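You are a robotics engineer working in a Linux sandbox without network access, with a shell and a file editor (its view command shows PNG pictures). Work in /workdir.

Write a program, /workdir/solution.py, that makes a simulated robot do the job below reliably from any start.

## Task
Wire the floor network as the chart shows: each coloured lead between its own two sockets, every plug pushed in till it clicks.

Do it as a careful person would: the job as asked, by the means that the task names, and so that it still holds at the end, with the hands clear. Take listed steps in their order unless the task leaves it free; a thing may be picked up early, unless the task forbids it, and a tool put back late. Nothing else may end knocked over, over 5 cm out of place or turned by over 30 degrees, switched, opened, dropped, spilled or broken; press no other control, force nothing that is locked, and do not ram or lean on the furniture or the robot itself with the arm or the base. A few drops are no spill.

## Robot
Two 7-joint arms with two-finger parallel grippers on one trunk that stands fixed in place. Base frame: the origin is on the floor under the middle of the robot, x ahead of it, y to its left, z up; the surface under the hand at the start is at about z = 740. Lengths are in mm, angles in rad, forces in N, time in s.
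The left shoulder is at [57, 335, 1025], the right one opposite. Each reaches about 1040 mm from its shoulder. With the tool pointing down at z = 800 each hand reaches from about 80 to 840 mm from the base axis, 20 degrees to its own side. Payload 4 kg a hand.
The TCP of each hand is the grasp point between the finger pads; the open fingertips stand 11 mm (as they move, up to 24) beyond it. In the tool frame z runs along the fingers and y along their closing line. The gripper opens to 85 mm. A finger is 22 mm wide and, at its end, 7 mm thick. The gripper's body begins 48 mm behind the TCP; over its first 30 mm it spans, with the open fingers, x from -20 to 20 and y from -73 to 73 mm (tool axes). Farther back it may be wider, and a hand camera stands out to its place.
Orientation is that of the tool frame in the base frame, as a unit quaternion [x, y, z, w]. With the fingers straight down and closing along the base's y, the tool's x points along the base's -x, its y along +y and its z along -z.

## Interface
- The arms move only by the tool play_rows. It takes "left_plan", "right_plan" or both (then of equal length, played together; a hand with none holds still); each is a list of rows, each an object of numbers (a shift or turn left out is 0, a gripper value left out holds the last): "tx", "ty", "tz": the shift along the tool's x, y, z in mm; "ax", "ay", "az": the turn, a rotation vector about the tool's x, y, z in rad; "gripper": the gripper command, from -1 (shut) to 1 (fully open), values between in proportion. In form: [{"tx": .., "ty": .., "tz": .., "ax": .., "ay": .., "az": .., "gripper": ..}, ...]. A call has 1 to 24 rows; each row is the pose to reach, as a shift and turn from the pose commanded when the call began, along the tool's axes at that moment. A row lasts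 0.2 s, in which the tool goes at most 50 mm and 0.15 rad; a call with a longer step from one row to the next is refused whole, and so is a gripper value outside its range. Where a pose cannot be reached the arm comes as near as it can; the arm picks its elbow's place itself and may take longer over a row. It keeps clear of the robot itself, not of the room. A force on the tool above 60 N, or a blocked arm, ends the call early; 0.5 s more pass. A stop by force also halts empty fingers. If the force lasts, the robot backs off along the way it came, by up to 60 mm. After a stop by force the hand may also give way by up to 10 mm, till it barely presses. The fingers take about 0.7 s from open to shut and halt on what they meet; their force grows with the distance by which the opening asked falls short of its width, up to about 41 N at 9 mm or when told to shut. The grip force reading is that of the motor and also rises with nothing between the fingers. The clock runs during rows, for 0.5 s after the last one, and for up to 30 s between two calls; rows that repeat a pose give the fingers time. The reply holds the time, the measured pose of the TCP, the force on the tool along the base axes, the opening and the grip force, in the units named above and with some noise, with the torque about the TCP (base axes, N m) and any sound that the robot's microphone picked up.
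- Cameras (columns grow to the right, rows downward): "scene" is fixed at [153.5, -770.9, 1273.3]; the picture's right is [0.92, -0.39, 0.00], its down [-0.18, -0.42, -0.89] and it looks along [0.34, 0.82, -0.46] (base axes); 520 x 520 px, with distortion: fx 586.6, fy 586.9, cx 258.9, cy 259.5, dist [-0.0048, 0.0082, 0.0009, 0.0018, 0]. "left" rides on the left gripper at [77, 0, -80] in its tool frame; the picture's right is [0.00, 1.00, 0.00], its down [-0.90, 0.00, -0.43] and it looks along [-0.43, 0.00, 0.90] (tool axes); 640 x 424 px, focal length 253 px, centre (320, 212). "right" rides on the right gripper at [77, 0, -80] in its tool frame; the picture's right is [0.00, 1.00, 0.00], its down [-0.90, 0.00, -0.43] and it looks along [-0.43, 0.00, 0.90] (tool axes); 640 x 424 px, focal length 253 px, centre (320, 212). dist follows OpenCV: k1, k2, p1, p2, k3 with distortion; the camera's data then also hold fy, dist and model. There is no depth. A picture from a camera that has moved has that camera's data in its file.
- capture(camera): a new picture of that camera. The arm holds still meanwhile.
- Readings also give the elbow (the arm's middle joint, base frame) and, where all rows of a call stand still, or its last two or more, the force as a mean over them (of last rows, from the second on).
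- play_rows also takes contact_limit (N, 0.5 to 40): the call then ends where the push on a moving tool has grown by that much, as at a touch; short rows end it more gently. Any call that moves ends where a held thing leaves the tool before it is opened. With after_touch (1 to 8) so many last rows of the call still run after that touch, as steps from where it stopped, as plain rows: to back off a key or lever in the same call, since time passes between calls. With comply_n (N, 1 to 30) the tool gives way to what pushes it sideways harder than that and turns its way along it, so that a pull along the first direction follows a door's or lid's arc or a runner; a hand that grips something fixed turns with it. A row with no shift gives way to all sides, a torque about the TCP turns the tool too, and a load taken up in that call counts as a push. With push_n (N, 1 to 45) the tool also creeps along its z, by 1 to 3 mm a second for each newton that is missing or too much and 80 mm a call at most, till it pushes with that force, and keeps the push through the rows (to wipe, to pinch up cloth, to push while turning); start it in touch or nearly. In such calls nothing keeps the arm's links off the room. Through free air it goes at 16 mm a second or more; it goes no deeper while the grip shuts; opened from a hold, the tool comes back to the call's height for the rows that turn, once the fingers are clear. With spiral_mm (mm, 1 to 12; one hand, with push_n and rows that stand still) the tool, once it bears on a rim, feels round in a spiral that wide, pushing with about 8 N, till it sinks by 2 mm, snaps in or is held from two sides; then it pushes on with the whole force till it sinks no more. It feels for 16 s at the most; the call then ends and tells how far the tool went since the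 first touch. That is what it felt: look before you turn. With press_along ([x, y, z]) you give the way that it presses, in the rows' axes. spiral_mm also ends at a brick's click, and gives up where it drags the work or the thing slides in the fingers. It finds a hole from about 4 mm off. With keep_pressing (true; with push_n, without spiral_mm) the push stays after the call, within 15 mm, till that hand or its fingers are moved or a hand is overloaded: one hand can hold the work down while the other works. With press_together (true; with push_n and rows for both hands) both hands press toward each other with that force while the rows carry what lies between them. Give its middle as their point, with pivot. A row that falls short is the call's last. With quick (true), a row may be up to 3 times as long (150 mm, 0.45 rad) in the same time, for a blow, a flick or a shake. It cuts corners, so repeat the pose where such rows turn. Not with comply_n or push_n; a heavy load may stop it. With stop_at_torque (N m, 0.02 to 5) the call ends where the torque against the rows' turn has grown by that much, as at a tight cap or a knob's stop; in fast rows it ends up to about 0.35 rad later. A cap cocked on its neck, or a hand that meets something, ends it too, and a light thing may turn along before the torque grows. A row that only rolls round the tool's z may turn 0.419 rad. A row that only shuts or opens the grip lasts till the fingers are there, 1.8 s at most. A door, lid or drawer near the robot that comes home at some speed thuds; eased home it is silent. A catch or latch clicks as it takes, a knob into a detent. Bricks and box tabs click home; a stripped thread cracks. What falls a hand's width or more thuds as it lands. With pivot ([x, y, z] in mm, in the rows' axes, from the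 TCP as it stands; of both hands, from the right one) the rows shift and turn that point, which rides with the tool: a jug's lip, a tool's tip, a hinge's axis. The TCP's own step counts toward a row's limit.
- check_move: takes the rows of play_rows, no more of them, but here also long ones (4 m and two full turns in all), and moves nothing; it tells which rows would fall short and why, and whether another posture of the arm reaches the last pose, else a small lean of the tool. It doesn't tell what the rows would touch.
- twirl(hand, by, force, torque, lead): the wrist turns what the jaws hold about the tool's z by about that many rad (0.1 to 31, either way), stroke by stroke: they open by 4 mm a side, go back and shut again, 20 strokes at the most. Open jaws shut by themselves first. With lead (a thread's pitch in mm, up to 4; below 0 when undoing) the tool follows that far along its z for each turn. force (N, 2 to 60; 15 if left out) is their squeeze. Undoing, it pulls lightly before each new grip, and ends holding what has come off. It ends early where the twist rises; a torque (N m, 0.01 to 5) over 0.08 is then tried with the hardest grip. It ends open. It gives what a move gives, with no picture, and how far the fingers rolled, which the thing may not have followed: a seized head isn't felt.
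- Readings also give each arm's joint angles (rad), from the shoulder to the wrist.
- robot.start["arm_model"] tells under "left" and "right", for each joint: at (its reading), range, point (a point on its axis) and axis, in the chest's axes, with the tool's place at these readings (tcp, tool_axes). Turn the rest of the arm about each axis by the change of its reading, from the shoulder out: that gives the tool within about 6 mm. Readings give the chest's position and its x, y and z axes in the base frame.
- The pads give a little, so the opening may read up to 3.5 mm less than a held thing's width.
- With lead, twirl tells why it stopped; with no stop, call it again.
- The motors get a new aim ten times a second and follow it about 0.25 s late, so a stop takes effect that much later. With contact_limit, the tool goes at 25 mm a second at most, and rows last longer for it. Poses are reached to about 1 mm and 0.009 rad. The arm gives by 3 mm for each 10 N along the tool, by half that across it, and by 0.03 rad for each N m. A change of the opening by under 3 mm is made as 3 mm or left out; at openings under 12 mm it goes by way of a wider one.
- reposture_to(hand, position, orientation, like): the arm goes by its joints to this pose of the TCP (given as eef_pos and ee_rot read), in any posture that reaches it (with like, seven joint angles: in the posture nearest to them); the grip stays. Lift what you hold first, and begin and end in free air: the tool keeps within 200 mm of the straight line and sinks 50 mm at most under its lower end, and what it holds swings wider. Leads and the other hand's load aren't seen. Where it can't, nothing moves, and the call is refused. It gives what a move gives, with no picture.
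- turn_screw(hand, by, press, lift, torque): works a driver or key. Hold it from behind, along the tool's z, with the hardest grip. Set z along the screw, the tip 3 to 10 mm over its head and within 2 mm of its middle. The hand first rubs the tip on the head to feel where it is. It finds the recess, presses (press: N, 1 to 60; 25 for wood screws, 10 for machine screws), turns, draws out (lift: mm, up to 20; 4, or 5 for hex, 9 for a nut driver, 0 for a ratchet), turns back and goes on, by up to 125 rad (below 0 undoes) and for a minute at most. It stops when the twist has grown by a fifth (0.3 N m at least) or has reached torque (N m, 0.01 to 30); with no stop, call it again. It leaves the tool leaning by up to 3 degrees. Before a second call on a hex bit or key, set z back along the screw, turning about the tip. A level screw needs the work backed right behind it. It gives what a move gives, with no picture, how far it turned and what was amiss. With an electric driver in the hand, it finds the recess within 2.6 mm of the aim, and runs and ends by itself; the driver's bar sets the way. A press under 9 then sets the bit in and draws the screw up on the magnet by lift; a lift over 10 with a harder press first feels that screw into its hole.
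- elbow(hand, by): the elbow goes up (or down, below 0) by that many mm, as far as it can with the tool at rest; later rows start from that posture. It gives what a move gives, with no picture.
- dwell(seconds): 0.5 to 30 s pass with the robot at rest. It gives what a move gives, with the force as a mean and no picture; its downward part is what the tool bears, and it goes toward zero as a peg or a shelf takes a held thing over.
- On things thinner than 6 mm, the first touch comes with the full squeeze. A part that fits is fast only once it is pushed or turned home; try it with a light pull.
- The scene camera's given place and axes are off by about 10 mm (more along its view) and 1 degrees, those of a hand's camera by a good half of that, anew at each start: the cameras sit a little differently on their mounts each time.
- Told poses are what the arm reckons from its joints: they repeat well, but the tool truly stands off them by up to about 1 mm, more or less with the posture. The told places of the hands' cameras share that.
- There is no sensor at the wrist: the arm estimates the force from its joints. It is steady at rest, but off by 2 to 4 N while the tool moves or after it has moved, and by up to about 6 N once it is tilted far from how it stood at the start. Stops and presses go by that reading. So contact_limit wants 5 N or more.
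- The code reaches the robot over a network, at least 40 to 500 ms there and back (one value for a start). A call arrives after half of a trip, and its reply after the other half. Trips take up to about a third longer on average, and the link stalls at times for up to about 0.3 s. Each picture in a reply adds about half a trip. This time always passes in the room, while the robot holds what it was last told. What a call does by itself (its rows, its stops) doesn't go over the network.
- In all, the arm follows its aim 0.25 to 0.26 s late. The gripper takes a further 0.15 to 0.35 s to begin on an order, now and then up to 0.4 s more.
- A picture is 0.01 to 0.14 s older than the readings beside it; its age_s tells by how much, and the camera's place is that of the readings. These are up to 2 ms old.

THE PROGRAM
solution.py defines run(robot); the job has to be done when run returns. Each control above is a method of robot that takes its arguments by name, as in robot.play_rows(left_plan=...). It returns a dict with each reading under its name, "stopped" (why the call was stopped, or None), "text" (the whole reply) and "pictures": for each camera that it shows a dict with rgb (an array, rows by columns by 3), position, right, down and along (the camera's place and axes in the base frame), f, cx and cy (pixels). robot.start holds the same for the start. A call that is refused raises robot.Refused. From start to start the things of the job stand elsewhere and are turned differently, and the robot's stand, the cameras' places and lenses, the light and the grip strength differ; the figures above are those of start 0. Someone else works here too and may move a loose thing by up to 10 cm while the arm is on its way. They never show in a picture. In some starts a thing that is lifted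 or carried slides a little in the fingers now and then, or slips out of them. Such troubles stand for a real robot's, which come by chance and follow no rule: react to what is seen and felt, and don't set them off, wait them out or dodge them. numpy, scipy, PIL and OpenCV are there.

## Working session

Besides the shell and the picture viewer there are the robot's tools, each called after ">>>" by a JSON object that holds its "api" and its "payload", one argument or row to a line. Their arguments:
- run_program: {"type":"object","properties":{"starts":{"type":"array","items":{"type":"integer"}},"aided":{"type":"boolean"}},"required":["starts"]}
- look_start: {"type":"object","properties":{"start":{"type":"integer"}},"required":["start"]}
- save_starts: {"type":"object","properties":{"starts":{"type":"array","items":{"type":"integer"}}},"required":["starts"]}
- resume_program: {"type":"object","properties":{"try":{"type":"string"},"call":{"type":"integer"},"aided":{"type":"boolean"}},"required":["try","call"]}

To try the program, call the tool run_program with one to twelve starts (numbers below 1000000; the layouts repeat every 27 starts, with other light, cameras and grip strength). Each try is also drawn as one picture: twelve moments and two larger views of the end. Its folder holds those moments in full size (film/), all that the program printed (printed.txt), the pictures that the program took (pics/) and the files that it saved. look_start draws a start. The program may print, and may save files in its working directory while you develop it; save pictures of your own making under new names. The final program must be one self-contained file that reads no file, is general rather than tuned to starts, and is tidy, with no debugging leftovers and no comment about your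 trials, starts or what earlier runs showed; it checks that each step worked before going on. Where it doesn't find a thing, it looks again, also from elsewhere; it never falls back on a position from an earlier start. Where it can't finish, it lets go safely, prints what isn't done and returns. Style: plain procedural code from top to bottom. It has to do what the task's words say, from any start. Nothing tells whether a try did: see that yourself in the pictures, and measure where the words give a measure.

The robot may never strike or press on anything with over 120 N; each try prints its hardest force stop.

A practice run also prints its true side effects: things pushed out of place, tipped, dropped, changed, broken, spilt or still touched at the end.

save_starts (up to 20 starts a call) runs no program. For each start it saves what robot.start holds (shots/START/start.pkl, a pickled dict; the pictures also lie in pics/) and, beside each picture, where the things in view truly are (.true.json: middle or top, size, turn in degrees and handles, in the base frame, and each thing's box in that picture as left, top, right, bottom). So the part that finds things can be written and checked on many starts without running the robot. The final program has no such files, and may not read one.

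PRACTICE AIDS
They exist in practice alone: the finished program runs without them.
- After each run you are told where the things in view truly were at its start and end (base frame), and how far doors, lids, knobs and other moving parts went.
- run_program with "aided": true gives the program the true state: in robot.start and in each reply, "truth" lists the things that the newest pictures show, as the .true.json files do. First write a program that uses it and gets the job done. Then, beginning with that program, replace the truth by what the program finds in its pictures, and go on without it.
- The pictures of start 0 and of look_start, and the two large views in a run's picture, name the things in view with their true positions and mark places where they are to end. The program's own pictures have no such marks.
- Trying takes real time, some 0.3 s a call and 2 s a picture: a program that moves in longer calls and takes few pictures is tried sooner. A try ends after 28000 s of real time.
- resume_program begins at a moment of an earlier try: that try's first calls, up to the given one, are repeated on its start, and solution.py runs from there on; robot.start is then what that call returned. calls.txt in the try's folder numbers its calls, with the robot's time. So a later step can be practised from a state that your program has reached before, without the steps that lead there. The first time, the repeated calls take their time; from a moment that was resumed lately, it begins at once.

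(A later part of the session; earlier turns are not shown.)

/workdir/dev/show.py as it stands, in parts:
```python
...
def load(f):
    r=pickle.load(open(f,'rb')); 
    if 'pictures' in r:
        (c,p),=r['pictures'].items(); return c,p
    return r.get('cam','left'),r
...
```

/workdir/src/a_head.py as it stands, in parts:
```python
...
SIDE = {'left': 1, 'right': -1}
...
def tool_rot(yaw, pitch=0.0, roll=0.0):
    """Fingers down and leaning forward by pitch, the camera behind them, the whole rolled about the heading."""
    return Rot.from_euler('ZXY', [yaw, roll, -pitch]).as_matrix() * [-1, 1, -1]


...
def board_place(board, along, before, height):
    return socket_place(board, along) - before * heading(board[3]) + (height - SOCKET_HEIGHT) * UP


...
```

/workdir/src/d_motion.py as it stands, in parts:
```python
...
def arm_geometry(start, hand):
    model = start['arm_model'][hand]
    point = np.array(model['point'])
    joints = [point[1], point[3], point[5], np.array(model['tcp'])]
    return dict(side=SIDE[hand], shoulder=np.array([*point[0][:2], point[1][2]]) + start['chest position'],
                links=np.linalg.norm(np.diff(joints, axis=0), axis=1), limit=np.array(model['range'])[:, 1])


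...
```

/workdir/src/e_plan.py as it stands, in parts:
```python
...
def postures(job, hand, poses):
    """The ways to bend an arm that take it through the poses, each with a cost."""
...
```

```bash
cd /workdir && cat src/c_plugs.py src/f_push.py src/z_dev.py
```

```text
# ---------------------------------------------------------------- colours

# Each lead's tint against the table top, as log(red / green) and log(blue / green).
TINTS = {'red': (1.0, 0.08), 'green': (-0.51, -0.36), 'blue': (-0.29, 0.68), 'yellow': (0.26, -0.98)}

# Lowest and highest corners in the board's frame.
TABLE = ((-575, -95, -1), (600, 294, 0))
BOXES = ((-310, -75, 0), (300, 1, 69))
PLANK = ((-330, -85, 0), (350, 4, 20))


def corners(low, high):
    return np.array(list(itertools.product(*zip(low, high))), float)


def backdrop(view, board):
    """Where the picture shows the table top, and where the boxes, or things before them; the gripper is left out."""
    rows, columns = view['rgb'].shape[:2]
    pixels = np.stack(np.meshgrid(np.arange(columns), np.arange(rows)), -1)
    eye = on_board(board, view['p'])
    rays = np.dstack([(pixels - view['c']) / view['f'], np.ones((rows, columns))]) @ view['R'].T
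    rays = (on_board(board, view['p'] + rays) - eye).astype(np.float32) + 1e-9

    def distance_to(low, high):
        a, b = (low - eye).astype(np.float32) / rays, (high - eye).astype(np.float32) / rays
        enter, leave = np.minimum(a, b).max(-1), np.maximum(a, b).min(-1)
        return np.where((enter <= leave) & (leave > 0), enter, np.inf)

    table, boxes, plank = (distance_to(*block) for block in (TABLE, BOXES, PLANK))
    free = free_pixels(view) > 0
    return free & (table < np.minimum(boxes, plank)), free & (boxes < plank)


def add_colours(view, board):
    """Give the view a map from 0 to 1 for each lead's colour; the plugs' pale noses count as white."""
    table, boxes = backdrop(view, board)
    view['valid'] = {colour: table if colour == 'white' else table | boxes for colour in CHART}
    rgb = view['rgb']
    usual = np.median(rgb[table] if table.sum() > 500 else rgb.reshape(-1, 3), 0).astype(np.float32)
    logs = np.log(cv2.GaussianBlur(rgb.astype(np.float32), (0, 0), 0.6) + 6)
    against = logs - np.log(usual + 6)
    tint = against[..., [0, 2]] - against[..., 1:2]
    strength = np.linalg.norm(tint, axis=-1)
    for colour, pure in TINTS.items():
        share = tint @ np.float32(pure) / np.float32(np.dot(pure, pure))
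        agrees = share * np.float32(np.linalg.norm(pure)) / (strength + 1e-6)
        view[colour] = np.clip((share - 0.2) / 0.45, 0, 1) * np.clip((agrees - 0.8) / 0.1, 0, 1)
    bare = (table & (strength < 0.3)).astype(np.float32)[..., None]
    nearby = cv2.blur(rgb * bare + 1e-3 * usual, (31, 31)) / (cv2.blur(bare, (31, 31))[..., None] + 1e-3)
    ground = cv2.medianBlur(np.where(bare > 0, rgb, nearby).astype(np.uint8), 61).astype(np.float32)
    local = logs - np.log(ground + 6)
    pale = local[..., 1] + local[..., 0] + local[..., 2] - 2 * local[..., 1]
    view['white'] = np.clip((pale - 0.15) / 0.25, 0, 1) * np.clip((0.45 - strength) / 0.1, 0, 1)
    return view


# ---------------------------------------------------------------- plugs

def ring(x, radius):
    turn = np.arange(8) * np.pi / 4
    return np.c_[np.full(8, x), radius * np.cos(turn), radius * np.sin(turn)]


BOOT = np.vstack([corners(-half, half) for half in np.array([12.2, 6.2, 5.7]) + 0.8 * np.eye(3)])
BOOT_TOP = corners((-12.3, -6.4, 6.0), (12.6, 6.4, 6.1))
NOSE = corners((13, -5.8, -4), (NOSE_TIP, 5.8, 4))
NOSE_TOP = corners((13, -5.4, 3.9), (22, 5.4, 4))
CONE = np.vstack([ring(-13, 4.6), ring(-23, 3.3)])
CABLE = np.vstack([ring(-23, 3.3), ring(-45, 9)])
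SURROUND = np.vstack([corners((-17, -11, -9), (NOSE_TIP + 4, 11, 9)), ring(-26, 7)])


def plug_axes(plug):
    return Rot.from_euler('ZYX', [plug['yaw'], -plug['tilt'], plug['roll']]).as_matrix()


def silhouette(view, points, pixels, blur):
    """How far each pixel is covered by the convex body with these corners, from 0 to 1."""
    shown = project(view, points)
    hull = shown[cv2.convexHull(shown.astype(np.float32), returnPoints=False)[:, 0]]
    edges = np.roll(hull, -1, 0) - hull
    inward = edges[:, ::-1] * [-1, 1] / (np.linalg.norm(edges, axis=1, keepdims=True) + 1e-9)
    depth = (pixels @ inward.T - (hull * inward).sum(1)).min(1)
    return 0.5 + 0.5 * np.tanh(depth / blur)


def plug_pixels(view, plug, margin):
    """The pixels round a plug that no other lead, box or finger hides."""
    mask = np.zeros(view['white'].shape, np.uint8)
    shown = project(view, plug['at'] + margin * SURROUND @ plug_axes(plug).T)
    cv2.fillConvexPoly(mask, cv2.convexHull(np.clip(shown, -2000, 2000).round().astype(np.int32)), 1)
    others = sum(view[colour] for colour in TINTS if colour != plug['colour']) > 0.3
    hidden = cv2.dilate(others.astype(np.uint8), np.ones((3, 3))) > 0
    return np.argwhere((mask > 0) & view['valid'][plug['colour']] & ~hidden)[:, ::-1]


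def fit_plug(views, board, plug, firmness=1.0):
    """Move the plug's model until its outline fits the colour maps of all views. Adds how well it fits.

    The firmness says how much the plug is held level and at its given height.
    """
    def posed(x):
        return {**plug, 'at': x[:3], 'yaw': x[3], 'tilt': x[4], 'roll': x[5]}

    def compare(x, shots, blur):
        """For each pixel: how much colour it must show, how much it may show, and how much it does."""
        axes, bounds = plug_axes(posed(x)), []
        for view, pixels, own, pale in shots:
            def cover(*parts):
                return np.max([silhouette(view, x[:3] + part @ axes.T, pixels, blur) for part in parts], 0)

            if plug['colour'] == 'white':
                bounds.append((cover(BOOT_TOP, NOSE_TOP), cover(BOOT, NOSE, CONE, CABLE), own))
            else:
                body = cover(BOOT, CONE)
                bounds.append((body, np.maximum(body, cover(CABLE)), own))
                bounds.append(0.4 * np.array([cover(NOSE_TOP) * (1 - body), cover(NOSE), pale]))
        return np.concatenate(bounds, axis=1)

    def misfit(x, shots, blur):
        must, may, seen = compare(x, shots, blur)
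        return np.r_[np.clip(seen, must, may) - seen, firmness * np.array([(x[2] - height) / 4, x[4] / 0.12, x[5] / 0.2])]

    x, height = np.r_[plug['at'], plug['yaw'], plug['tilt'], plug['roll']], plug['at'][2]
    low, high = x + np.multiply.outer([-1, 1], [15, 15, 12, 0.6, 0.8, 0.8])
    low[2] = min(table_height(board) + AXIS_HEIGHT - 2, height - 1)
    for blur, margin in ((3.0, 1.35), (1.0, 1.0)):
        shots = []
        for view in views:
            pixels = plug_pixels(view, posed(x), margin)
            maps = [cv2.GaussianBlur(view[name], (0, 0), 0.7 * blur) for name in (plug['colour'], 'white')]
            shots.append((view, pixels, *(image[pixels[:, 1], pixels[:, 0]] for image in maps)))
        x = least_squares(misfit, x, args=(shots, blur), bounds=(low, high), x_scale=[1, 1, 1, 0.05, 0.05, 0.1],
                          max_nfev=15, ftol=1e-3).x
    must, may, seen = compare(x, shots, 1.0)
    return {**posed(x), 'fit': 1 - (np.abs(np.clip(seen, must, may) - seen).sum() + 5) / (must.sum() + 5)}


def settle_plug(views, board, plug):
    """The plug fitted to the views, and as lying flat on the table if they allow that."""
    free = fit_plug(views, board, plug)
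    lying = table_height(board) + AXIS_HEIGHT
    if free['at'][2] > lying + 6:
        return free
    flat = fit_plug(views, board, {**free, 'at': np.r_[free['at'][:2], lying], 'tilt': 0.0, 'roll': 0.0}, 100.0)
    flat['dbg'] = (round(float(free['fit']), 2), round(float(flat['fit']), 2), round(free['at'][2] - lying, 1), round(free['tilt'], 2), round(free['roll'], 2))  #DEV
    return flat if flat['fit'] > free['fit'] - 0.06 else free


# ---------------------------------------------------------------- a map of the leads

CELL = 1.5
LEVELS = np.arange(3.0, 90, 4.5)


def hull(views, board, corner, colour, veiled):
    """Where all views agree on a colour, by level, distance before the row and place along it.

    A view has no say where one of the veiled colours is in its way.
    """
    steps, shape = (-CELL * heading(board[3]), CELL * heading(board[3] - np.pi / 2)), (262, 440)
    images = [np.dstack([view[colour], view[colour] + sum(view[other] for other in veiled), view['valid'][colour]])
              for view in views]
    layers = []
    for level in LEVELS:
        flats = [resample(view, board_place(board, *corner, level), *steps, shape, image.astype(np.float32))[0]
                 for view, image in zip(views, images)]
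        shown, possible, seen = np.moveaxis(flats, -1, 0)
        seen = seen > 0.99
        layers.append(np.minimum(np.where(seen, possible, 1).min(0), (shown * seen).max(0)) * (seen.sum(0) >= 2))
    return np.array(layers)


def thickness(layers):
    """The share of a disc as wide as a plug that is filled, round each cell."""
    disc = cv2.getStructuringElement(cv2.MORPH_ELLIPSE, (9, 9)).astype(np.float32)
    return np.array([cv2.filter2D(layer, -1, disc / disc.sum()) for layer in layers])


def map_leads(views, board, middle, colour):
    """Maps of one lead, and of what the others put in a finger's way: flat on the table, or standing higher."""
    corner = np.array([middle - 330.0, -90.0])
    others = np.max([hull(views, board, corner, other, []) for other in CHART if other != colour], 0)
    plugs = cv2.dilate((thickness(others[1:3]).max(0) > 0.75).astype(np.float32), np.ones((7, 7)))
    return dict(views=views, board=board, corner=corner, colour=colour,
                own=hull(views, board, corner, colour, [other for other in TINTS if other != colour]),
                flat=others[0], high=np.maximum(plugs, np.clip(2 * others[LEVELS > 22].max(0) - 1, 0, 1)))


def read_map(scan, flat, points):
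    """The values of a flat map below these points."""
    columns, rows = np.moveaxis((on_board(scan['board'], points)[..., :2] - scan['corner']) / CELL, -1, 0)
    return map_coordinates(flat, [rows, columns], order=1)


def trace_cable(scan, at, yaw):
    """Points 5 mm apart on the curve that best follows the cable back from a plug, and its colour at each."""
    flat = cv2.GaussianBlur(scan['own'][LEVELS < on_board(scan['board'], at)[2] + 12].max(0), (0, 0), 1.0)
    paths, yaws, scores = (at - 20 * heading(yaw))[None, None], np.array([yaw]), np.zeros(1)
    turns = np.linspace(-0.24, 0.24, 7)
    for _ in range(28):
        yaws = np.add.outer(yaws, turns).ravel()
        paths = np.repeat(paths, len(turns), 0)
        ends = paths[:, -1] - 5 * np.c_[np.cos(yaws), np.sin(yaws), 0 * yaws]
        scores = np.add.outer(scores, -3 * turns ** 2).ravel() + read_map(scan, flat, ends)
        best = np.argsort(-scores)[:60]
        paths, yaws, scores = np.concatenate([paths, ends[:, None]], 1)[best], yaws[best], scores[best]
    return paths[0], read_map(scan, flat, paths[0])


def has_cable(scan, at, yaw):
    """From 0 to 1, how surely a cable leaves a plug with this heading at its back."""
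    return min(1.0, trace_cable(scan, at, yaw)[1][2:11].mean() / 0.5)


def blob_axis(scan, flat, at):
    """The direction in which a plug's blob is longest; which end is its nose remains open."""
    yaws = np.radians(np.arange(0, 180, 5))
    ways = np.c_[np.cos(yaws), np.sin(yaws), 0 * yaws]
    length = read_map(scan, flat, at + np.multiply.outer(np.r_[-22:-7, 8:23], ways)).mean(0)
    return yaws[(length - 0.5 * np.roll(length, len(yaws) // 2)).argmax()]


def find_plugs(scan, seated):
    """The loose plugs of the scan's lead, the likeliest first."""
    board, colour = scan['board'], scan['colour']
    thick = thickness(scan['own']) - 0.001 * LEVELS[:, None, None]
    rows, columns = np.indices(thick.shape[1:])
    plugs = []
    for _ in range(12):
        level, row, column = np.unravel_index(thick.argmax(), thick.shape)
        peak = thick[level, row, column]
        if peak < (0.72 if any(plug['score'] > 0.8 for plug in plugs) else 0.5):
            break
        near = np.hypot(rows - row, columns - column) < 20 / CELL
        centre = np.average(np.argwhere(near), 0, np.maximum(thick[level][near] - 0.8 * peak, 0))
        thick[:, near] = 0
        along, before = scan['corner'] + CELL * centre[::-1]
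        if LEVELS[level] > 24 and any(np.hypot(along - SOCKETS[name], before - 15) < 24 for name in seated):
            continue
        at = board_place(board, along, before, max(AXIS_HEIGHT, LEVELS[level] - (6 if colour == 'white' else 2)))
        for yaw in blob_axis(scan, scan['own'][level], at) + np.array([0, np.pi]):
            if has_cable(scan, at, yaw) > 0.4:
                guess = at - 4 * heading(yaw) * (colour == 'white')
                plug = fit_plug(scan['views'], board, dict(colour=colour, at=guess, yaw=yaw, tilt=0.0, roll=0.0))
                plugs.append({**plug, 'score': plug['fit'] * has_cable(scan, plug['at'], plug['yaw'])})
    plugs.sort(key=lambda plug: -plug['score'])
    return [plug for i, plug in enumerate(plugs)
            if plug['score'] > 0.5 and all(np.linalg.norm(plug['at'] - other['at']) > 25 for other in plugs[:i])]


def patch(at, yaw, lengthwise, crosswise):
    """The points of a level grid round a place."""
    return at + np.array([x * heading(yaw) + y * heading(yaw + np.pi / 2) for x in lengthwise for y in crosswise])


def crowding(scan, kind, at, yaw):
    """How many square mm of the fingers' room on both sides of a plug the other leads take up."""
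    room = patch(at, yaw, np.arange(-22, 15, 2), np.r_[-20:-7:2, 8:21:2])
    return 4 * read_map(scan, scan[kind], room).sum()


def lead_at_socket(views, board, colour, name):
    """From 0 to 1, how well the views show a lead coming out of a socket."""
    shown = []
    for before in (38, 44, 50, 56):
        places = np.array([board_place(board, SOCKETS[name] + beside, before, height)
                           for beside in np.arange(-8, 9, 2) for height in np.arange(34, 47, 2)])
        agreed = np.ones(len(places))
        for view in views:
            image = np.where(view['valid'][colour], view[colour], 1.0)
            agreed = np.minimum(agreed, map_coordinates(image, project(view, places).T[::-1], order=1, cval=1.0))
        shown.append(agreed.max())
    return np.mean(shown)


# ---------------------------------------------------------------- pushing a plug home

def tip_offset(job, grip, name):
    """Where the held plug's tip is: beside, before and above the middle of the socket's mouth."""
    p, R = pose_of(job, grip['hand'])
    return on_board(job['board'][grip['hand']], p + R @ grip['held']) - [SOCKETS[name], 0, SOCKET_HEIGHT]


def at_socket(job, grip, name, gap, aim=(0.0, 0.0)):
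    """The pose that puts the held plug's tip a gap before the socket's mouth, beside and above its middle by aim."""
    board = job['board'][grip['hand']]
    return holding(grip, board_place(board, SOCKETS[name] + aim[0], gap, SOCKET_HEIGHT + aim[1]), board[3])


def press(job, grip, force, roll=0.0, pitch=0.0, **options):
    """Push the held plug toward the sockets with a force, rolling and tipping it about its tip meanwhile."""
    hand = grip['hand']
    inward = pose_of(job, hand)[1].T @ heading(job['board'][hand][3])
    turn = roll * inward + [0.0, pitch, 0.0]
    rows = [dict(zip(('ax', 'ay', 'az'), map(float, part * turn))) for part in np.minimum(np.arange(1, 9) / 5, 1)]
    if turn.any():
        options['pivot'] = grip['held'].tolist()
    play(job, hand, rows, push_n=force, press_along=inward.tolist(), **options)


def draw_back(job, hand, distance):
    p, R = pose_of(job, hand)
    goal = (p - distance * heading(job['board'][hand][3]), R)
    play(job, hand, as_rows((p, R), in_steps([(p, R), goal], 3.0, 0.13) + [goal]))


def clicked(job):
    return job['heard'][-1:] == ['snap']


def enter(job, grip, name):
    """Bring the plug's nose into the mouth, feeling round for it if it meets the rim. True if it is in."""
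    hand = grip['hand']
    for spiral in (0, 4, 8):
        if not move(job, hand, [at_socket(job, grip, name, 3.0)], shift=6):
            return False
        if spiral:
            press(job, grip, 8, spiral_mm=spiral)
        else:
            press(job, grip, 12)
        beside, gap, above = tip_offset(job, grip, name)
        push_note(job, grip, name, 'enter %d' % spiral)  #DEV
        if clicked(job) or gap < (-2.0 if spiral else -3.5):
            if spiral and not clicked(job):
                move(job, hand, [at_socket(job, grip, name, gap, (beside, above))], shift=2)
            return True
        draw_back(job, hand, 11)
    return False


def push_home(job, grip, name):
    """Push the held plug into its socket, rocking it if it binds. True once it has clicked."""
    if not enter(job, grip, name):
        return False
    turned = np.zeros(2)
    for turn in np.array([(0, 0), (0, 0.15), (0, -0.15), (0.12, 0), (-0.12, 0)]):
        for force in (26, 42):
            if clicked(job) or not is_holding(job, grip['hand']):
                break
            if force < 40 or tip_offset(job, grip, name)[1] < -6:
                press(job, grip, force, *(turn - turned))
                push_note(job, grip, name, 'press %d %s' % (force, turn))  #DEV
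                turned = turn
    press(job, grip, 3)
    push_note(job, grip, name, 'eased')  #DEV
    return clicked(job)


def is_holding(job, hand):
    return job['now'][hand + '_width'] > 10


def let_go(job, hand):
    """Open the fingers a little and draw them straight back."""
    set_jaws(job, hand, GRASP_OPENING)
    p, R = pose_of(job, hand)
    move(job, hand, [(p - 45 * R[:, 2], R)])


import pickle, time
def note(job, *a):
    with open('log.txt', 'a') as f:
        print(f"[{job['now']['time_s']:.0f}]", *[np.round(x, 1 if len(x) == 3 else 3).tolist() if isinstance(x, np.ndarray) else round(float(x), 2) if isinstance(x, (float, np.floating)) else x for x in a], file=f)
def log(job, what, hand, *a):
    r = job['now']
    if r.get('truth'): job['truth'] = r['truth']
    with open('moves.txt', 'a') as f:
        print(f"[{r['time_s']:.0f}]", what, hand, *[{k: v for k, v in x.items() if k not in ('press_along', 'pivot')} if isinstance(x, dict) else x for x in a], r[hand + '_eef_pos'], 'F', r[hand + '_force'], 'w', r[hand + '_width'], 'q', np.round(r[hand + '_joint angles'], 1).tolist(), r['stopped'], r.get('heard'), file=f)
    if r.get('heard'): note(job, 'HEARD', r['heard'])
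    if r['stopped'] and 'sank' not in r['stopped'] and 'as was asked' not in r['stopped']: note(job, 'STOPPED', r['stopped'])
def keep(job, hand, reply):
    pic = {k: v for k, v in reply['pictures'][hand].items() if k != 'rgb'}
    job.setdefault('kept', []).append(dict(hand=hand, pic=pic, truth=reply.get('truth'), tag=job.get('tag'), reading={k: v for k, v in job['now'].items() if k.startswith(hand) or k == 'time_s'}, board=dict(job.get('board', {})), seated=list(job.get('seated', []))))
    if reply.get('truth'): job['truth'] = reply['truth']
    pickle.dump(dict(kept=job['kept'], mount=job['mount'], top=job.get('top')), open('kept.pkl', 'wb'))
def true_plug(job, colour, at):
    ts = [t for t in job.get('truth') or [] if t['name'] == colour + ' plug']
    if not ts: return None
    t = min(ts, key=lambda t: np.linalg.norm(t['centre'] - at))
    p = dict(at=np.array(t['centre']) - [0, 0, 0.5], yaw=np.radians(t['yaw'] + 90), tilt=np.radians(t['tilt'] - 90), roll=0.0)
    p['at'] = p['at'] - 2 * plug_axes(p)[:, 0]
    return p
def plug_note(job, what, plug):
    t = true_plug(job, plug['colour'], plug['at']); b = job['board']['left']
    err = t and [*((plug['at'] - t['at']) @ plug_axes(t)).round(1).tolist(), round(np.degrees(wrap(plug['yaw'] - t['yaw']))), round(np.degrees(plug['tilt'] - t['tilt']))]
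    note(job, what, plug['colour'], on_board(b, plug['at']).round(), round(np.degrees(wrap(plug['yaw'] - b[3]))), 'fit', plug['fit'], plug.get('score') if what == 'scan' else [float(x) for x in plug.get('dbg', [])], 'err', err)
def scan_note(job, scan, plugs):
    if not plugs: note(job, 'scan', scan['colour'], 'NONE', scan['corner'][0] + 330)
    for plug in plugs: plug_note(job, 'scan', plug)
def hand_note(job, what, grip, colour):
    hand = grip['hand']; pose = pose_of(job, hand); t = true_plug(job, colour, pose[0])
    job['held_colour'] = colour
    note(job, what, 'w', job['now'][hand + '_width'], 'tip err', t and held_tip(t, pose) - grip['held'], 'tilt', t and round(np.degrees(t['tilt'])))
def push_note(job, grip, name, what):
    hand = grip['hand']
    note(job, what, tip_offset(job, grip, name), 'F', np.round(job['now'][hand + '_force']), 'w', job['now'][hand + '_width'])
```

```bash
cd /workdir && cat src/b_vision.py && cat dev/lib.py && ls runs | tail -20 && cat dev/build.sh
```

```text
# ---------------------------------------------------------------- cameras

def make_view(picture, mount):
    """A picture with its camera's pose, corrected by the mount's shift and turn."""
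    u, _, vt = np.linalg.svd(np.c_[picture['right'], picture['down'], picture['along']])
    axes = u @ vt
    return dict(rgb=picture['rgb'], f=picture['f'], c=np.array([picture['cx'], picture['cy']]) - 0.5,
                p=np.asarray(picture['position'], float) + axes @ mount[:3],
                R=axes @ Rot.from_rotvec(mount[3:]).as_matrix())


def project(view, points):
    q = (points - view['p']) @ view['R']
    return q[..., :2] / np.maximum(q[..., 2:], 1.0) * view['f'] + view['c']


def on_plane(view, pixels, z):
    rays = np.concatenate([(pixels - view['c']) / view['f'], np.ones(pixels.shape[:-1] + (1,))], -1) @ view['R'].T
    return view['p'] + rays * ((z - view['p'][2]) / rays[..., 2:])


def free_pixels(view):
    """255 where the camera's own black gripper is not in the way."""
    if 'free' not in view:
        light = cv2.GaussianBlur(view['rgb'].max(-1), (0, 0), 1.0)
        dark = cv2.morphologyEx((light < 0.45 * np.median(light)).astype(np.uint8), cv2.MORPH_OPEN, np.ones((3, 3)))
        labels = cv2.connectedComponents(dark)[1]
        own = np.isin(labels, np.setdiff1d(labels[-3:], [0]))
        own[:235] = False
        view['free'] = np.where(cv2.dilate(own.astype(np.uint8), np.ones((13, 13))) > 0, 0, 255).astype(np.uint8)
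    return view['free']


def resample(view, origin, row_step, column_step, shape, image=None):
    """A flat map whose [i, j] shows the point origin + i row_step + j column_step, and where that was seen."""
    lens = np.array([[view['f'], 0, view['c'][0]], [0, view['f'], view['c'][1]], [0, 0, 1]])
    warp = lens @ view['R'].T @ np.c_[column_step, row_step, np.asarray(origin) - view['p']]
    flags = cv2.INTER_LINEAR | cv2.WARP_INVERSE_MAP
    flat = cv2.warpPerspective(view['rgb'] if image is None else image, warp, shape[::-1], flags=flags)
    seen = cv2.warpPerspective(free_pixels(view), warp, shape[::-1], flags=flags) == 255
    ahead = np.add.outer(warp[2, 1] * np.arange(shape[0]), warp[2, 0] * np.arange(shape[1])) + warp[2, 2] > 0
    return flat, seen & ahead


def best_match(score, least):
    """How far the peak of a square score map lies from its middle, or None if it is weak or on the rim."""
    i, j = np.unravel_index(score.argmax(), score.shape)
    reach = len(score) // 2
    if score[i, j] < least or max(abs(i - reach), abs(j - reach)) == reach:
        return None
    before, after = score[[i - 1, i], [j, j - 1]], score[[i + 1, i], [j, j + 1]]
    return [i - reach, j - reach] + 0.5 * (before - after) / (before + after - 2 * score[i, j] - 1e-9)


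def table_grain(view, origin, half):
    """The fine pattern of the table top at 1 mm a pixel, and where a patch of it is free of other things."""
    flat, seen = resample(view, origin, [1, 0, 0], [0, 1, 0], (620, 700))
    logs = np.log(flat.astype(np.float32) + 8)
    grey = logs.mean(-1)
    tint = cv2.GaussianBlur(logs - grey[..., None], (0, 0), 1.5)
    plain = np.abs(tint - np.median(tint[seen], 0)).max(-1) < 0.15
    grain = cv2.GaussianBlur(grey, (0, 0), 0.8) - cv2.GaussianBlur(grey, (0, 0), 5)
    good = (seen & plain & (np.abs(grain) < 0.4)).astype(np.uint8)
    return grain, cv2.erode(good, np.ones((2 * half + 1, 2 * half + 1))) > 0


def calibrate(pictures, middle):
    """The camera's mount and the table's height with which the table's pattern agrees between the pictures.

    Also gives the misfit that remains, in mm.
    """
    guess, half = np.r_[np.zeros(6), 740.0], 12
    for search in (24, 5, 3):
        views = [make_view(picture, guess[:6]) for picture in pictures]
        origin = np.array([middle[0] - 310, middle[1] - 350, guess[6]])
        maps = [table_grain(view, origin, half) for view in views]
        pairs, wide = [], half + search
        for i, j in itertools.combinations(range(len(views)), 2):
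            found = []
            for a, b in np.argwhere((maps[i][1] & maps[j][1])[40:-40:18, 40:-40:18]) * 18 + 40:
                patch = maps[i][0][a - half:a + half + 1, b - half:b + half + 1]
                region = maps[j][0][a - wide:a + wide + 1, b - wide:b + wide + 1]
                shift = best_match(cv2.matchTemplate(region, patch, cv2.TM_CCOEFF_NORMED), 0.65)
                if shift is not None:
                    found.append([[a, b, 0], [a + shift[0], b + shift[1], 0]])
            if found:
                found = np.array(found) + origin
                pairs.append((i, j, project(views[i], found[:, 0]), project(views[j], found[:, 1])))
        if len(pairs) < len(views):
            return guess[:6], guess[6], np.inf

        def misfit(x):
            trial = [make_view(picture, x[:6]) for picture in pictures]
            return np.concatenate([(on_plane(trial[i], a, x[6]) - on_plane(trial[j], b, x[6]))[:, :2].ravel()
                                   for i, j, a, b in pairs])

        fit = least_squares(misfit, guess, loss='cauchy', f_scale=2.0 if search > 10 else 0.5, x_scale='jac')
        guess = fit.x
    return guess[:6], guess[6], np.median(np.abs(fit.fun))


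# ---------------------------------------------------------------- the socket row

def rough_board(views, top):
    """The place and heading at which a comb of dark socket mouths fits the pictures best."""
    cell, size = 2.0, 800
    origin = np.array([600 - size * cell / 2, -size * cell / 2, top + SOCKET_HEIGHT])
    total, count = np.zeros((2, size, size), np.float32)
    for view in views:
        light = np.log(cv2.GaussianBlur(view['rgb'].max(-1).astype(np.float32), (0, 0), 0.7) + 8)
        pits = np.minimum(cv2.morphologyEx(light, cv2.MORPH_BLACKHAT, np.ones((1, 25))), 0.8)
        flat, seen = resample(view, origin, [cell, 0, 0], [0, cell, 0], (size, size), pits)
        total += flat * seen
        count += seen
    dark = total / (count + 0.5)
    gap = np.abs(np.add.outer(np.arange(-294, 300, cell), list(SOCKETS.values())))
    comb = np.tile((2.0 * (gap < 8) - (gap < 16)).sum(1), (4, 1)).astype(np.float32)
    best, board = -np.inf, None
    for degrees in np.arange(-35, 35, 0.5):
        turn = cv2.getRotationMatrix2D((size / 2, size / 2), degrees, 1)
        turned = cv2.warpAffine(dark, turn, (size, size), flags=cv2.INTER_LINEAR | cv2.WARP_INVERSE_MAP)
        _, score, _, (j, i) = cv2.minMaxLoc(cv2.matchTemplate(turned, comb, cv2.TM_CCORR))
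        if score > best:
            column, row = turn @ [j + 294 / cell, i + 1.5, 1]
            best, board = score, np.r_[origin + [row * cell, column * cell, 0], np.radians(degrees)]
    return board


def socket_pixel(view, board, along, search):
    """Where the dark mouth of an empty socket shows in the view, or None."""
    cell, centre, right = 0.5, socket_place(board, along), heading(board[3] - np.pi / 2)
    ray = centre - view['p']
    if ray @ heading(board[3]) < 0.4 * np.linalg.norm(ray):
        return None
    i, j = np.mgrid[-14:15, -20:21] * cell
    mouth = cv2.GaussianBlur(((np.abs(i) < 4.8) & (np.abs(j) < 6.6)).astype(np.float32), (0, 0), 1.5)
    reach = int(search / cell)
    corner = centre + cell * ((14 + reach) * UP - (20 + reach) * right)
    patch, seen = resample(view, corner, -cell * UP, cell * right, (29 + 2 * reach, 41 + 2 * reach))
    if not seen.all():
        return None
    shift = best_match(cv2.matchTemplate(-patch.max(-1).astype(np.float32), mouth, cv2.TM_CCOEFF_NORMED), 0.7)
    return None if shift is None else project(view, centre + cell * (shift[1] * right - shift[0] * UP))


def fine_board(views, board, sway):
    """The board fitted to the single socket mouths, and how many were seen. It may differ by about sway."""
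    start = board
    for search in (6.0, 3.0):
        sights = [(view, along, socket_pixel(view, board, along, search))
                  for view in views for along in SOCKETS.values()]
        sights = [sight for sight in sights if sight[2] is not None]

        def misfit(trial):
            errors = [project(view, socket_place(trial, along)) - pixel for view, along, pixel in sights]
            return np.concatenate(errors + [0.5 * (trial - start) / sway * [1, 1, 1, 300]])

        board = least_squares(misfit, board, loss='soft_l1', f_scale=0.5, x_scale=[1, 1, 1, 0.003]).x
    return board, len(sights)

import pickle, glob, os, sys, time
import numpy as np
np.set_printoptions(precision=2, suppress=True, linewidth=190)
for part in sorted(os.path.basename(f)[:-3] for f in glob.glob('/workdir/src/[a-y]_*.py')):
    if os.path.exists(f'/workdir/src/{part}.py'):
        exec(compile(open(f'/workdir/src/{part}.py').read(), part, 'exec'))
def note(*a): pass
def load_run(name):
    d = pickle.load(open(f'/workdir/runs/{name}/kept.pkl','rb'))
    fs = [f for f in sorted(glob.glob(f'/workdir/runs/{name}/pics/*.png'), key=lambda f:int(os.path.basename(f).split('_')[0])) if not os.path.basename(f).startswith('000_')]
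    for k, f in zip(d['kept'], fs): k['file'] = f; k['mount'] = d['mount'].get(k['hand']); k['top'] = d['top']
    assert len(fs) == len(d['kept']), (len(fs), len(d['kept']))
    return d['kept']
def view_of(k):
    return make_view({**k['pic'], 'rgb': cv2.imread(k['file'])[..., ::-1].copy()}, k['mount'])
def topdown(view, board, h=0.0, u0=-700, u1=750, d0=-120, d1=380, res=1.0):
    right, out = heading(board[3]-np.pi/2), -heading(board[3])
    return resample(view, board[:3] + (h-42)*UP + u0*right + d0*out, res*out, res*right, (int((d1-d0)/res), int((u1-u0)/res)))
def save(name, rgb): cv2.imwrite(f'/workdir/view/{name}.png', np.ascontiguousarray(rgb[..., ::-1]))
def grid(ims, n):
    ims = list(ims)
    while len(ims) % n: ims.append(ims[0]*0)
    return np.vstack([np.hstack(ims[i:i+n]) for i in range(0, len(ims), n)])
def label(im, t, pos=(4,14), col=(255,255,0), s=0.5):
    im = np.ascontiguousarray(im); cv2.putText(im, str(t), pos, 0, s, col, 1, cv2.LINE_AA); return im
010_start12
010_start5
011_start1
012_start0
012_start1
012_start10
012_start11
012_start2
012_start3
012_start4
012_start5
012_start6
012_start7
012_start8
012_start9
013_start4
014_start5
015_start2
016_start11
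016_start2
#!/bin/bash
cd /workdir; cat src/[a-y]_*.py src/z_dev.py "$@" > solution.py; python -c "import ast;ast.parse(open('solution.py').read())"
```

```bash
cd /workdir && cat > dev/t_reach.py <<'EOF'
exec(open('/workdir/dev/lib.py').read())
import sys
jobs=[]
for s in range(12):
    ks = pickle.load(open(f'/workdir/runs/012_start{s}/kept.pkl','rb'))['kept']
    b = [k['board'] for k in ks if k.get('board')][0]
    st = pickle.load(open(f'/workdir/shots/{s}/start.pkl','rb'))
    jobs.append(dict(now=st, arm={h: arm_geometry(st,h) for h in SIDE}, hand='left', board=b, seated=[]))
def cost(job, middle, S):
    best=9
    for hand, board in job['board'].items():
        poses=[(board_place(board, middle+a, bf, h), tool_rot(board[3], p)) for a,bf,h,p in S]
        for w in postures(job, hand, poses): best=min(best,w['cost'])
    return best
for S in ([(-70, 165, 195, 0.05), (70, 165, 195, 0.05), (0, 70, 210, -0.1)],
          [(-70, 165, 195, 0.05), (70, 165, 195, 0.05), (0, 90, 190, 0.0)],
          [(-70, 175, 185, 0.1), (70, 175, 185, 0.1), (0, 90, 180, 0.05)],):
    print(S)
    for s,job in enumerate(jobs):
        print(s, job['board']['left'].round(2), [round(cost(job,m,S),2) for m in (-400,-230,0,30,300,430)])
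EOF
OMP_NUM_THREADS=1 python dev/t_reach.py
```

```text
[(-70, 165, 195, 0.05), (70, 165, 195, 0.05), (0, 70, 210, -0.1)]
0 [589.08 133.13 781.2    0.07] [np.float64(0.39), np.float64(0.18), np.float64(0.0), np.float64(0.0), np.float64(0.25), np.float64(0.37)]
1 [721.39 185.58 781.53   0.12] [np.float64(0.2), np.float64(0.21), np.float64(0.0), np.float64(0.0), np.float64(1.43), np.float64(0.92)]
2 [699.18 224.32 781.47   0.17] [np.float64(0.3), np.float64(0.15), np.float64(0.0), np.float64(0.0), 9, np.float64(1.27)]
3 [602.23  19.53 781.88  -0.14] [np.float64(0.21), np.float64(0.12), np.float64(0.07), np.float64(0.14), np.float64(0.25), np.float64(0.31)]
4 [678.81  58.31 780.87   0.15] [np.float64(0.19), np.float64(0.0), np.float64(0.09), np.float64(0.22), np.float64(0.46), np.float64(0.47)]
5 [575.84  74.36 780.67   0.11] [np.float64(0.43), np.float64(0.12), np.float64(0.03), np.float64(0.11), np.float64(0.31), np.float64(0.44)]
6 [625.01  59.   781.62  -0.03] [np.float64(0.21), np.float64(0.06), np.float64(0.01), np.float64(0.09), np.float64(0.25), np.float64(0.37)]
7 [604.03 218.98 781.97   0.21] [np.float64(0.49), np.float64(0.26), np.float64(0.0), np.float64(0.0), np.float64(0.31), np.float64(0.46)]
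8 [584.76 149.36 782.28   0.16] [np.float64(0.48), np.float64(0.21), np.float64(0.0), np.float64(0.0), np.float64(0.27), np.float64(0.41)]
9 [672.65 226.99 782.32   0.23] [np.float64(0.37), np.float64(0.06), np.float64(0.0), np.float64(0.0), np.float64(1.51), np.float64(1.16)]
10 [588.5  149.2  782.98   0.15] [np.float64(0.47), np.float64(0.19), np.float64(0.0), np.float64(0.0), np.float64(0.25), np.float64(0.38)]
11 [662.81  58.97 782.25   0.05] [np.float64(0.21), np.float64(0.06), np.float64(0.05), np.float64(0.12), np.float64(0.31), np.float64(0.46)]
[(-70, 165, 195, 0.05), (70, 165, 195, 0.05), (0, 90, 190, 0.0)]
0 [589.08 133.13 781.2    0.07] [np.float64(0.39), np.float64(0.18), np.float64(0.0), np.float64(0.0), np.float64(0.25), np.float64(0.31)]
1 [721.39 185.58 781.53   0.12] [np.float64(0.17), np.float64(0.12), np.float64(0.0), np.float64(0.0), np.float64(0.31), np.float64(0.45)]
2 [699.18 224.32 781.47   0.17] [np.float64(0.3), np.float64(0.12), np.float64(0.0), np.float64(0.0), np.float64(0.31), np.float64(0.45)]
3 [602.23  19.53 781.88  -0.14] [np.float64(0.15), np.float64(0.06), np.float64(0.07), np.float64(0.14), np.float64(0.25), np.float64(0.31)]
4 [678.81  58.31 780.87   0.15] [np.float64(0.19), np.float64(0.0), np.float64(0.09), np.float64(0.16), np.float64(0.37), np.float64(0.43)]
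5 [575.84  74.36 780.67   0.11] [np.float64(0.43), np.float64(0.12), np.float64(0.03), np.float64(0.11), np.float64(0.31), np.float64(0.4)]
6 [625.01  59.   781.62  -0.03] [np.float64(0.15), np.float64(0.06), np.float64(0.01), np.float64(0.09), np.float64(0.25), np.float64(0.37)]
7 [604.03 218.98 781.97   0.21] [np.float64(0.49), np.float64(0.26), np.float64(0.0), np.float64(0.0), np.float64(0.25), np.float64(0.37)]
8 [584.76 149.36 782.28   0.16] [np.float64(0.48), np.float64(0.21), np.float64(0.0), np.float64(0.0), np.float64(0.25), np.float64(0.37)]
9 [672.65 226.99 782.32   0.23] [np.float64(0.37), np.float64(0.06), np.float64(0.0), np.float64(0.0), np.float64(0.37), np.float64(0.45)]
10 [588.5  149.2  782.98   0.15] [np.float64(0.47), np.float64(0.19), np.float64(0.0), np.float64(0.0), np.float64(0.25), np.float64(0.37)]
11 [662.81  58.97 782.25   0.05] [np.float64(0.15), np.float64(0.0), np.float64(0.05), np.float64(0.12), np.float64(0.31), np.float64(0.4)]
[(-70, 175, 185, 0.1), (70, 175, 185, 0.1), (0, 90, 180, 0.05)]
0 [589.08 133.13 781.2    0.07] [np.float64(0.47), np.float64(0.3), np.float64(0.0), np.float64(0.0), np.float64(0.25), np.float64(0.31)]
1 [721.39 185.58 781.53   0.12] [np.float64(0.24), np.float64(0.11), np.float64(0.0), np.float64(0.0), np.float64(0.3), np.float64(0.4)]
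2 [699.18 224.32 781.47   0.17] [np.float64(0.36), np.float64(0.11), np.float64(0.0), np.float64(0.0), np.float64(0.31), np.float64(0.4)]
3 [602.23  19.53 781.88  -0.14] [np.float64(0.16), np.float64(0.06), np.float64(0.06), np.float64(0.14), np.float64(0.43), np.float64(0.54)]
4 [678.81  58.31 780.87   0.15] [np.float64(0.25), np.float64(0.0), np.float64(0.09), np.float64(0.17), np.float64(0.37), np.float64(0.4)]
5 [575.84  74.36 780.67   0.11] [np.float64(0.5), np.float64(0.3), np.float64(0.04), np.float64(0.11), np.float64(0.25), np.float64(0.4)]
6 [625.01  59.   781.62  -0.03] [np.float64(0.24), np.float64(0.06), np.float64(0.01), np.float64(0.09), np.float64(0.25), np.float64(0.31)]
7 [604.03 218.98 781.97   0.21] [np.float64(0.56), np.float64(0.38), np.float64(0.0), np.float64(0.0), np.float64(0.25), np.float64(0.35)]
8 [584.76 149.36 782.28   0.16] [np.float64(0.55), np.float64(0.33), np.float64(0.0), np.float64(0.0), np.float64(0.25), np.float64(0.37)]
9 [672.65 226.99 782.32   0.23] [np.float64(0.44), np.float64(0.16), np.float64(0.0), np.float64(0.0), np.float64(0.31), np.float64(0.4)]
10 [588.5  149.2  782.98   0.15] [np.float64(0.54), np.float64(0.31), np.float64(0.0), np.float64(0.0), np.float64(0.25), np.float64(0.37)]
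11 [662.81  58.97 782.25   0.05] [np.float64(0.24), np.float64(0.0), np.float64(0.05), np.float64(0.13), np.float64(0.25), np.float64(0.4)]
```

```bash
cd /workdir && sed -i 's/(0, 70, 210, -0.1)\]/(0, 90, 190, 0.0)]/' src/g_work.py && grep -n "^SCAN" src/g_work.py && dev/build.sh
```

```text
9:SCAN = [(-70, 165, 195, 0.05), (70, 165, 195, 0.05), (0, 90, 190, 0.0)]
```

>>> {"api": "run_program", "payload": {
  "starts": [15,16],
  "aided": true
}}

```text
start 15: the program ran to its end; ended at 1746 s after 838 calls; force stops 0; side effects: none; picture: runs/017_start15/film.png
truly, at the start (base frame, mm): red lead middle [438.0, 209.0, 743.0]; red plug middle [411.0, 475.0, 747.0], turned 6.0 degrees; red plug middle [465.0, -57.0, 747.0], turned -174.0 degrees; green lead middle [428.0, 62.0, 743.0]; green plug middle [407.0, 329.0, 747.0], turned 8.0 degrees; green plug middle [440.0, -206.0, 747.0], turned -178.0 degrees; yellow lead middle [588.0, -49.0, 743.0]; yellow plug middle [587.0, 219.0, 747.0], turned 4.0 degrees; yellow plug middle [581.0, -316.0, 747.0], turned 178.0 degrees; blue lead middle [603.0, 266.0, 743.0]; blue plug middle [612.0, 531.0, 747.0], turned -11.0 degrees; blue plug middle [614.0, -1.0, 747.0], turned 176.0 degrees; white lead middle [555.0, 85.0, 743.0]; white plug middle [515.0, 350.0, 747.0], turned 9.0 degrees; white plug middle [596.0, -179.0, 747.0], turned -171.0 degrees
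truly, at the end (base frame, mm): red lead middle [491.0, 232.0, 761.0]; red plug middle [607.0, 378.0, 782.0], turned -86.0 degrees; red plug middle [624.0, 102.0, 782.0], turned -89.0 degrees; green lead middle [480.0, 250.0, 761.0]; green plug middle [609.0, 346.0, 782.0], turned -87.0 degrees; green plug middle [620.0, 165.0, 782.0], turned -88.0 degrees; yellow lead middle [497.0, -54.0, 760.0]; yellow plug middle [630.0, 6.0, 782.0], turned -89.0 degrees; yellow plug middle [638.0, -104.0, 782.0], turned -86.0 degrees; blue lead middle [492.0, 117.0, 752.0]; blue plug middle [613.0, 282.0, 782.0], turned -88.0 degrees; blue plug middle [517.0, -99.0, 749.0], turned 59.0 degrees; white lead middle [484.0, 172.0, 758.0]; white plug middle [615.0, 250.0, 782.0], turned -86.0 degrees; white plug middle [623.0, 132.0, 782.0], turned -85.0 degrees
Not plugged in: HUB 4

start 16: the program ran to its end; ended at 563 s after 358 calls; force stops 0; side effects: none; picture: runs/017_start16/film.png
truly, at the start (base frame, mm): red lead middle [380.0, -47.0, 743.0]; red plug middle [409.0, 219.0, 747.0], turned -6.0 degrees; red plug middle [348.0, -313.0, 747.0], turned 173.0 degrees; green lead middle [341.0, -204.0, 743.0]; green plug middle [378.0, 61.0, 747.0], turned -8.0 degrees; green plug middle [304.0, -469.0, 747.0], turned 172.0 degrees; yellow lead middle [413.0, -265.0, 744.0]; yellow plug middle [439.0, 0.0, 747.0], turned -1.0 degrees; yellow plug middle [387.0, -532.0, 747.0], turned 173.0 degrees; blue lead middle [433.0, -63.0, 744.0]; blue plug middle [462.0, 203.0, 747.0], turned -5.0 degrees; blue plug middle [379.0, -323.0, 747.0], turned 158.0 degrees; white lead middle [489.0, -103.0, 743.0]; white plug middle [540.0, 159.0, 747.0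], turned -11.0 degrees; white plug middle [438.0, -366.0, 747.0], turned 169.0 degrees; separator leaflet middle [728.0, -434.0, 873.0], turned 83.0 degrees
truly, at the end (base frame, mm): red lead middle [437.0, -4.0, 762.0]; red plug middle [543.0, -157.0, 782.0], turned -97.0 degrees; green lead middle [429.0, 1.0, 763.0]; green plug middle [574.0, 86.0, 782.0], turned -97.0 degrees; green plug middle [551.0, -94.0, 782.0], turned -97.0 degrees; yellow lead middle [390.0, -281.0, 760.0]; yellow plug middle [531.0, -253.0, 782.0], turned -97.0 degrees; yellow plug middle [518.0, -361.0, 782.0], turned -97.0 degrees; blue lead middle [424.0, -61.0, 758.0]; blue plug middle [566.0, 22.0, 782.0], turned -97.0 degrees; blue plug middle [539.0, -189.0, 781.0], turned -97.0 degrees; white lead middle [419.0, -75.0, 760.0]; white plug middle [562.0, -10.0, 782.0], turned -97.0 degrees; white plug middle [547.0, -125.0, 782.0], turned -97.0 degrees; separator leaflet middle [728.0, -434.0, 873.0], turned 83.0 degrees
All plugs have clicked home.
```

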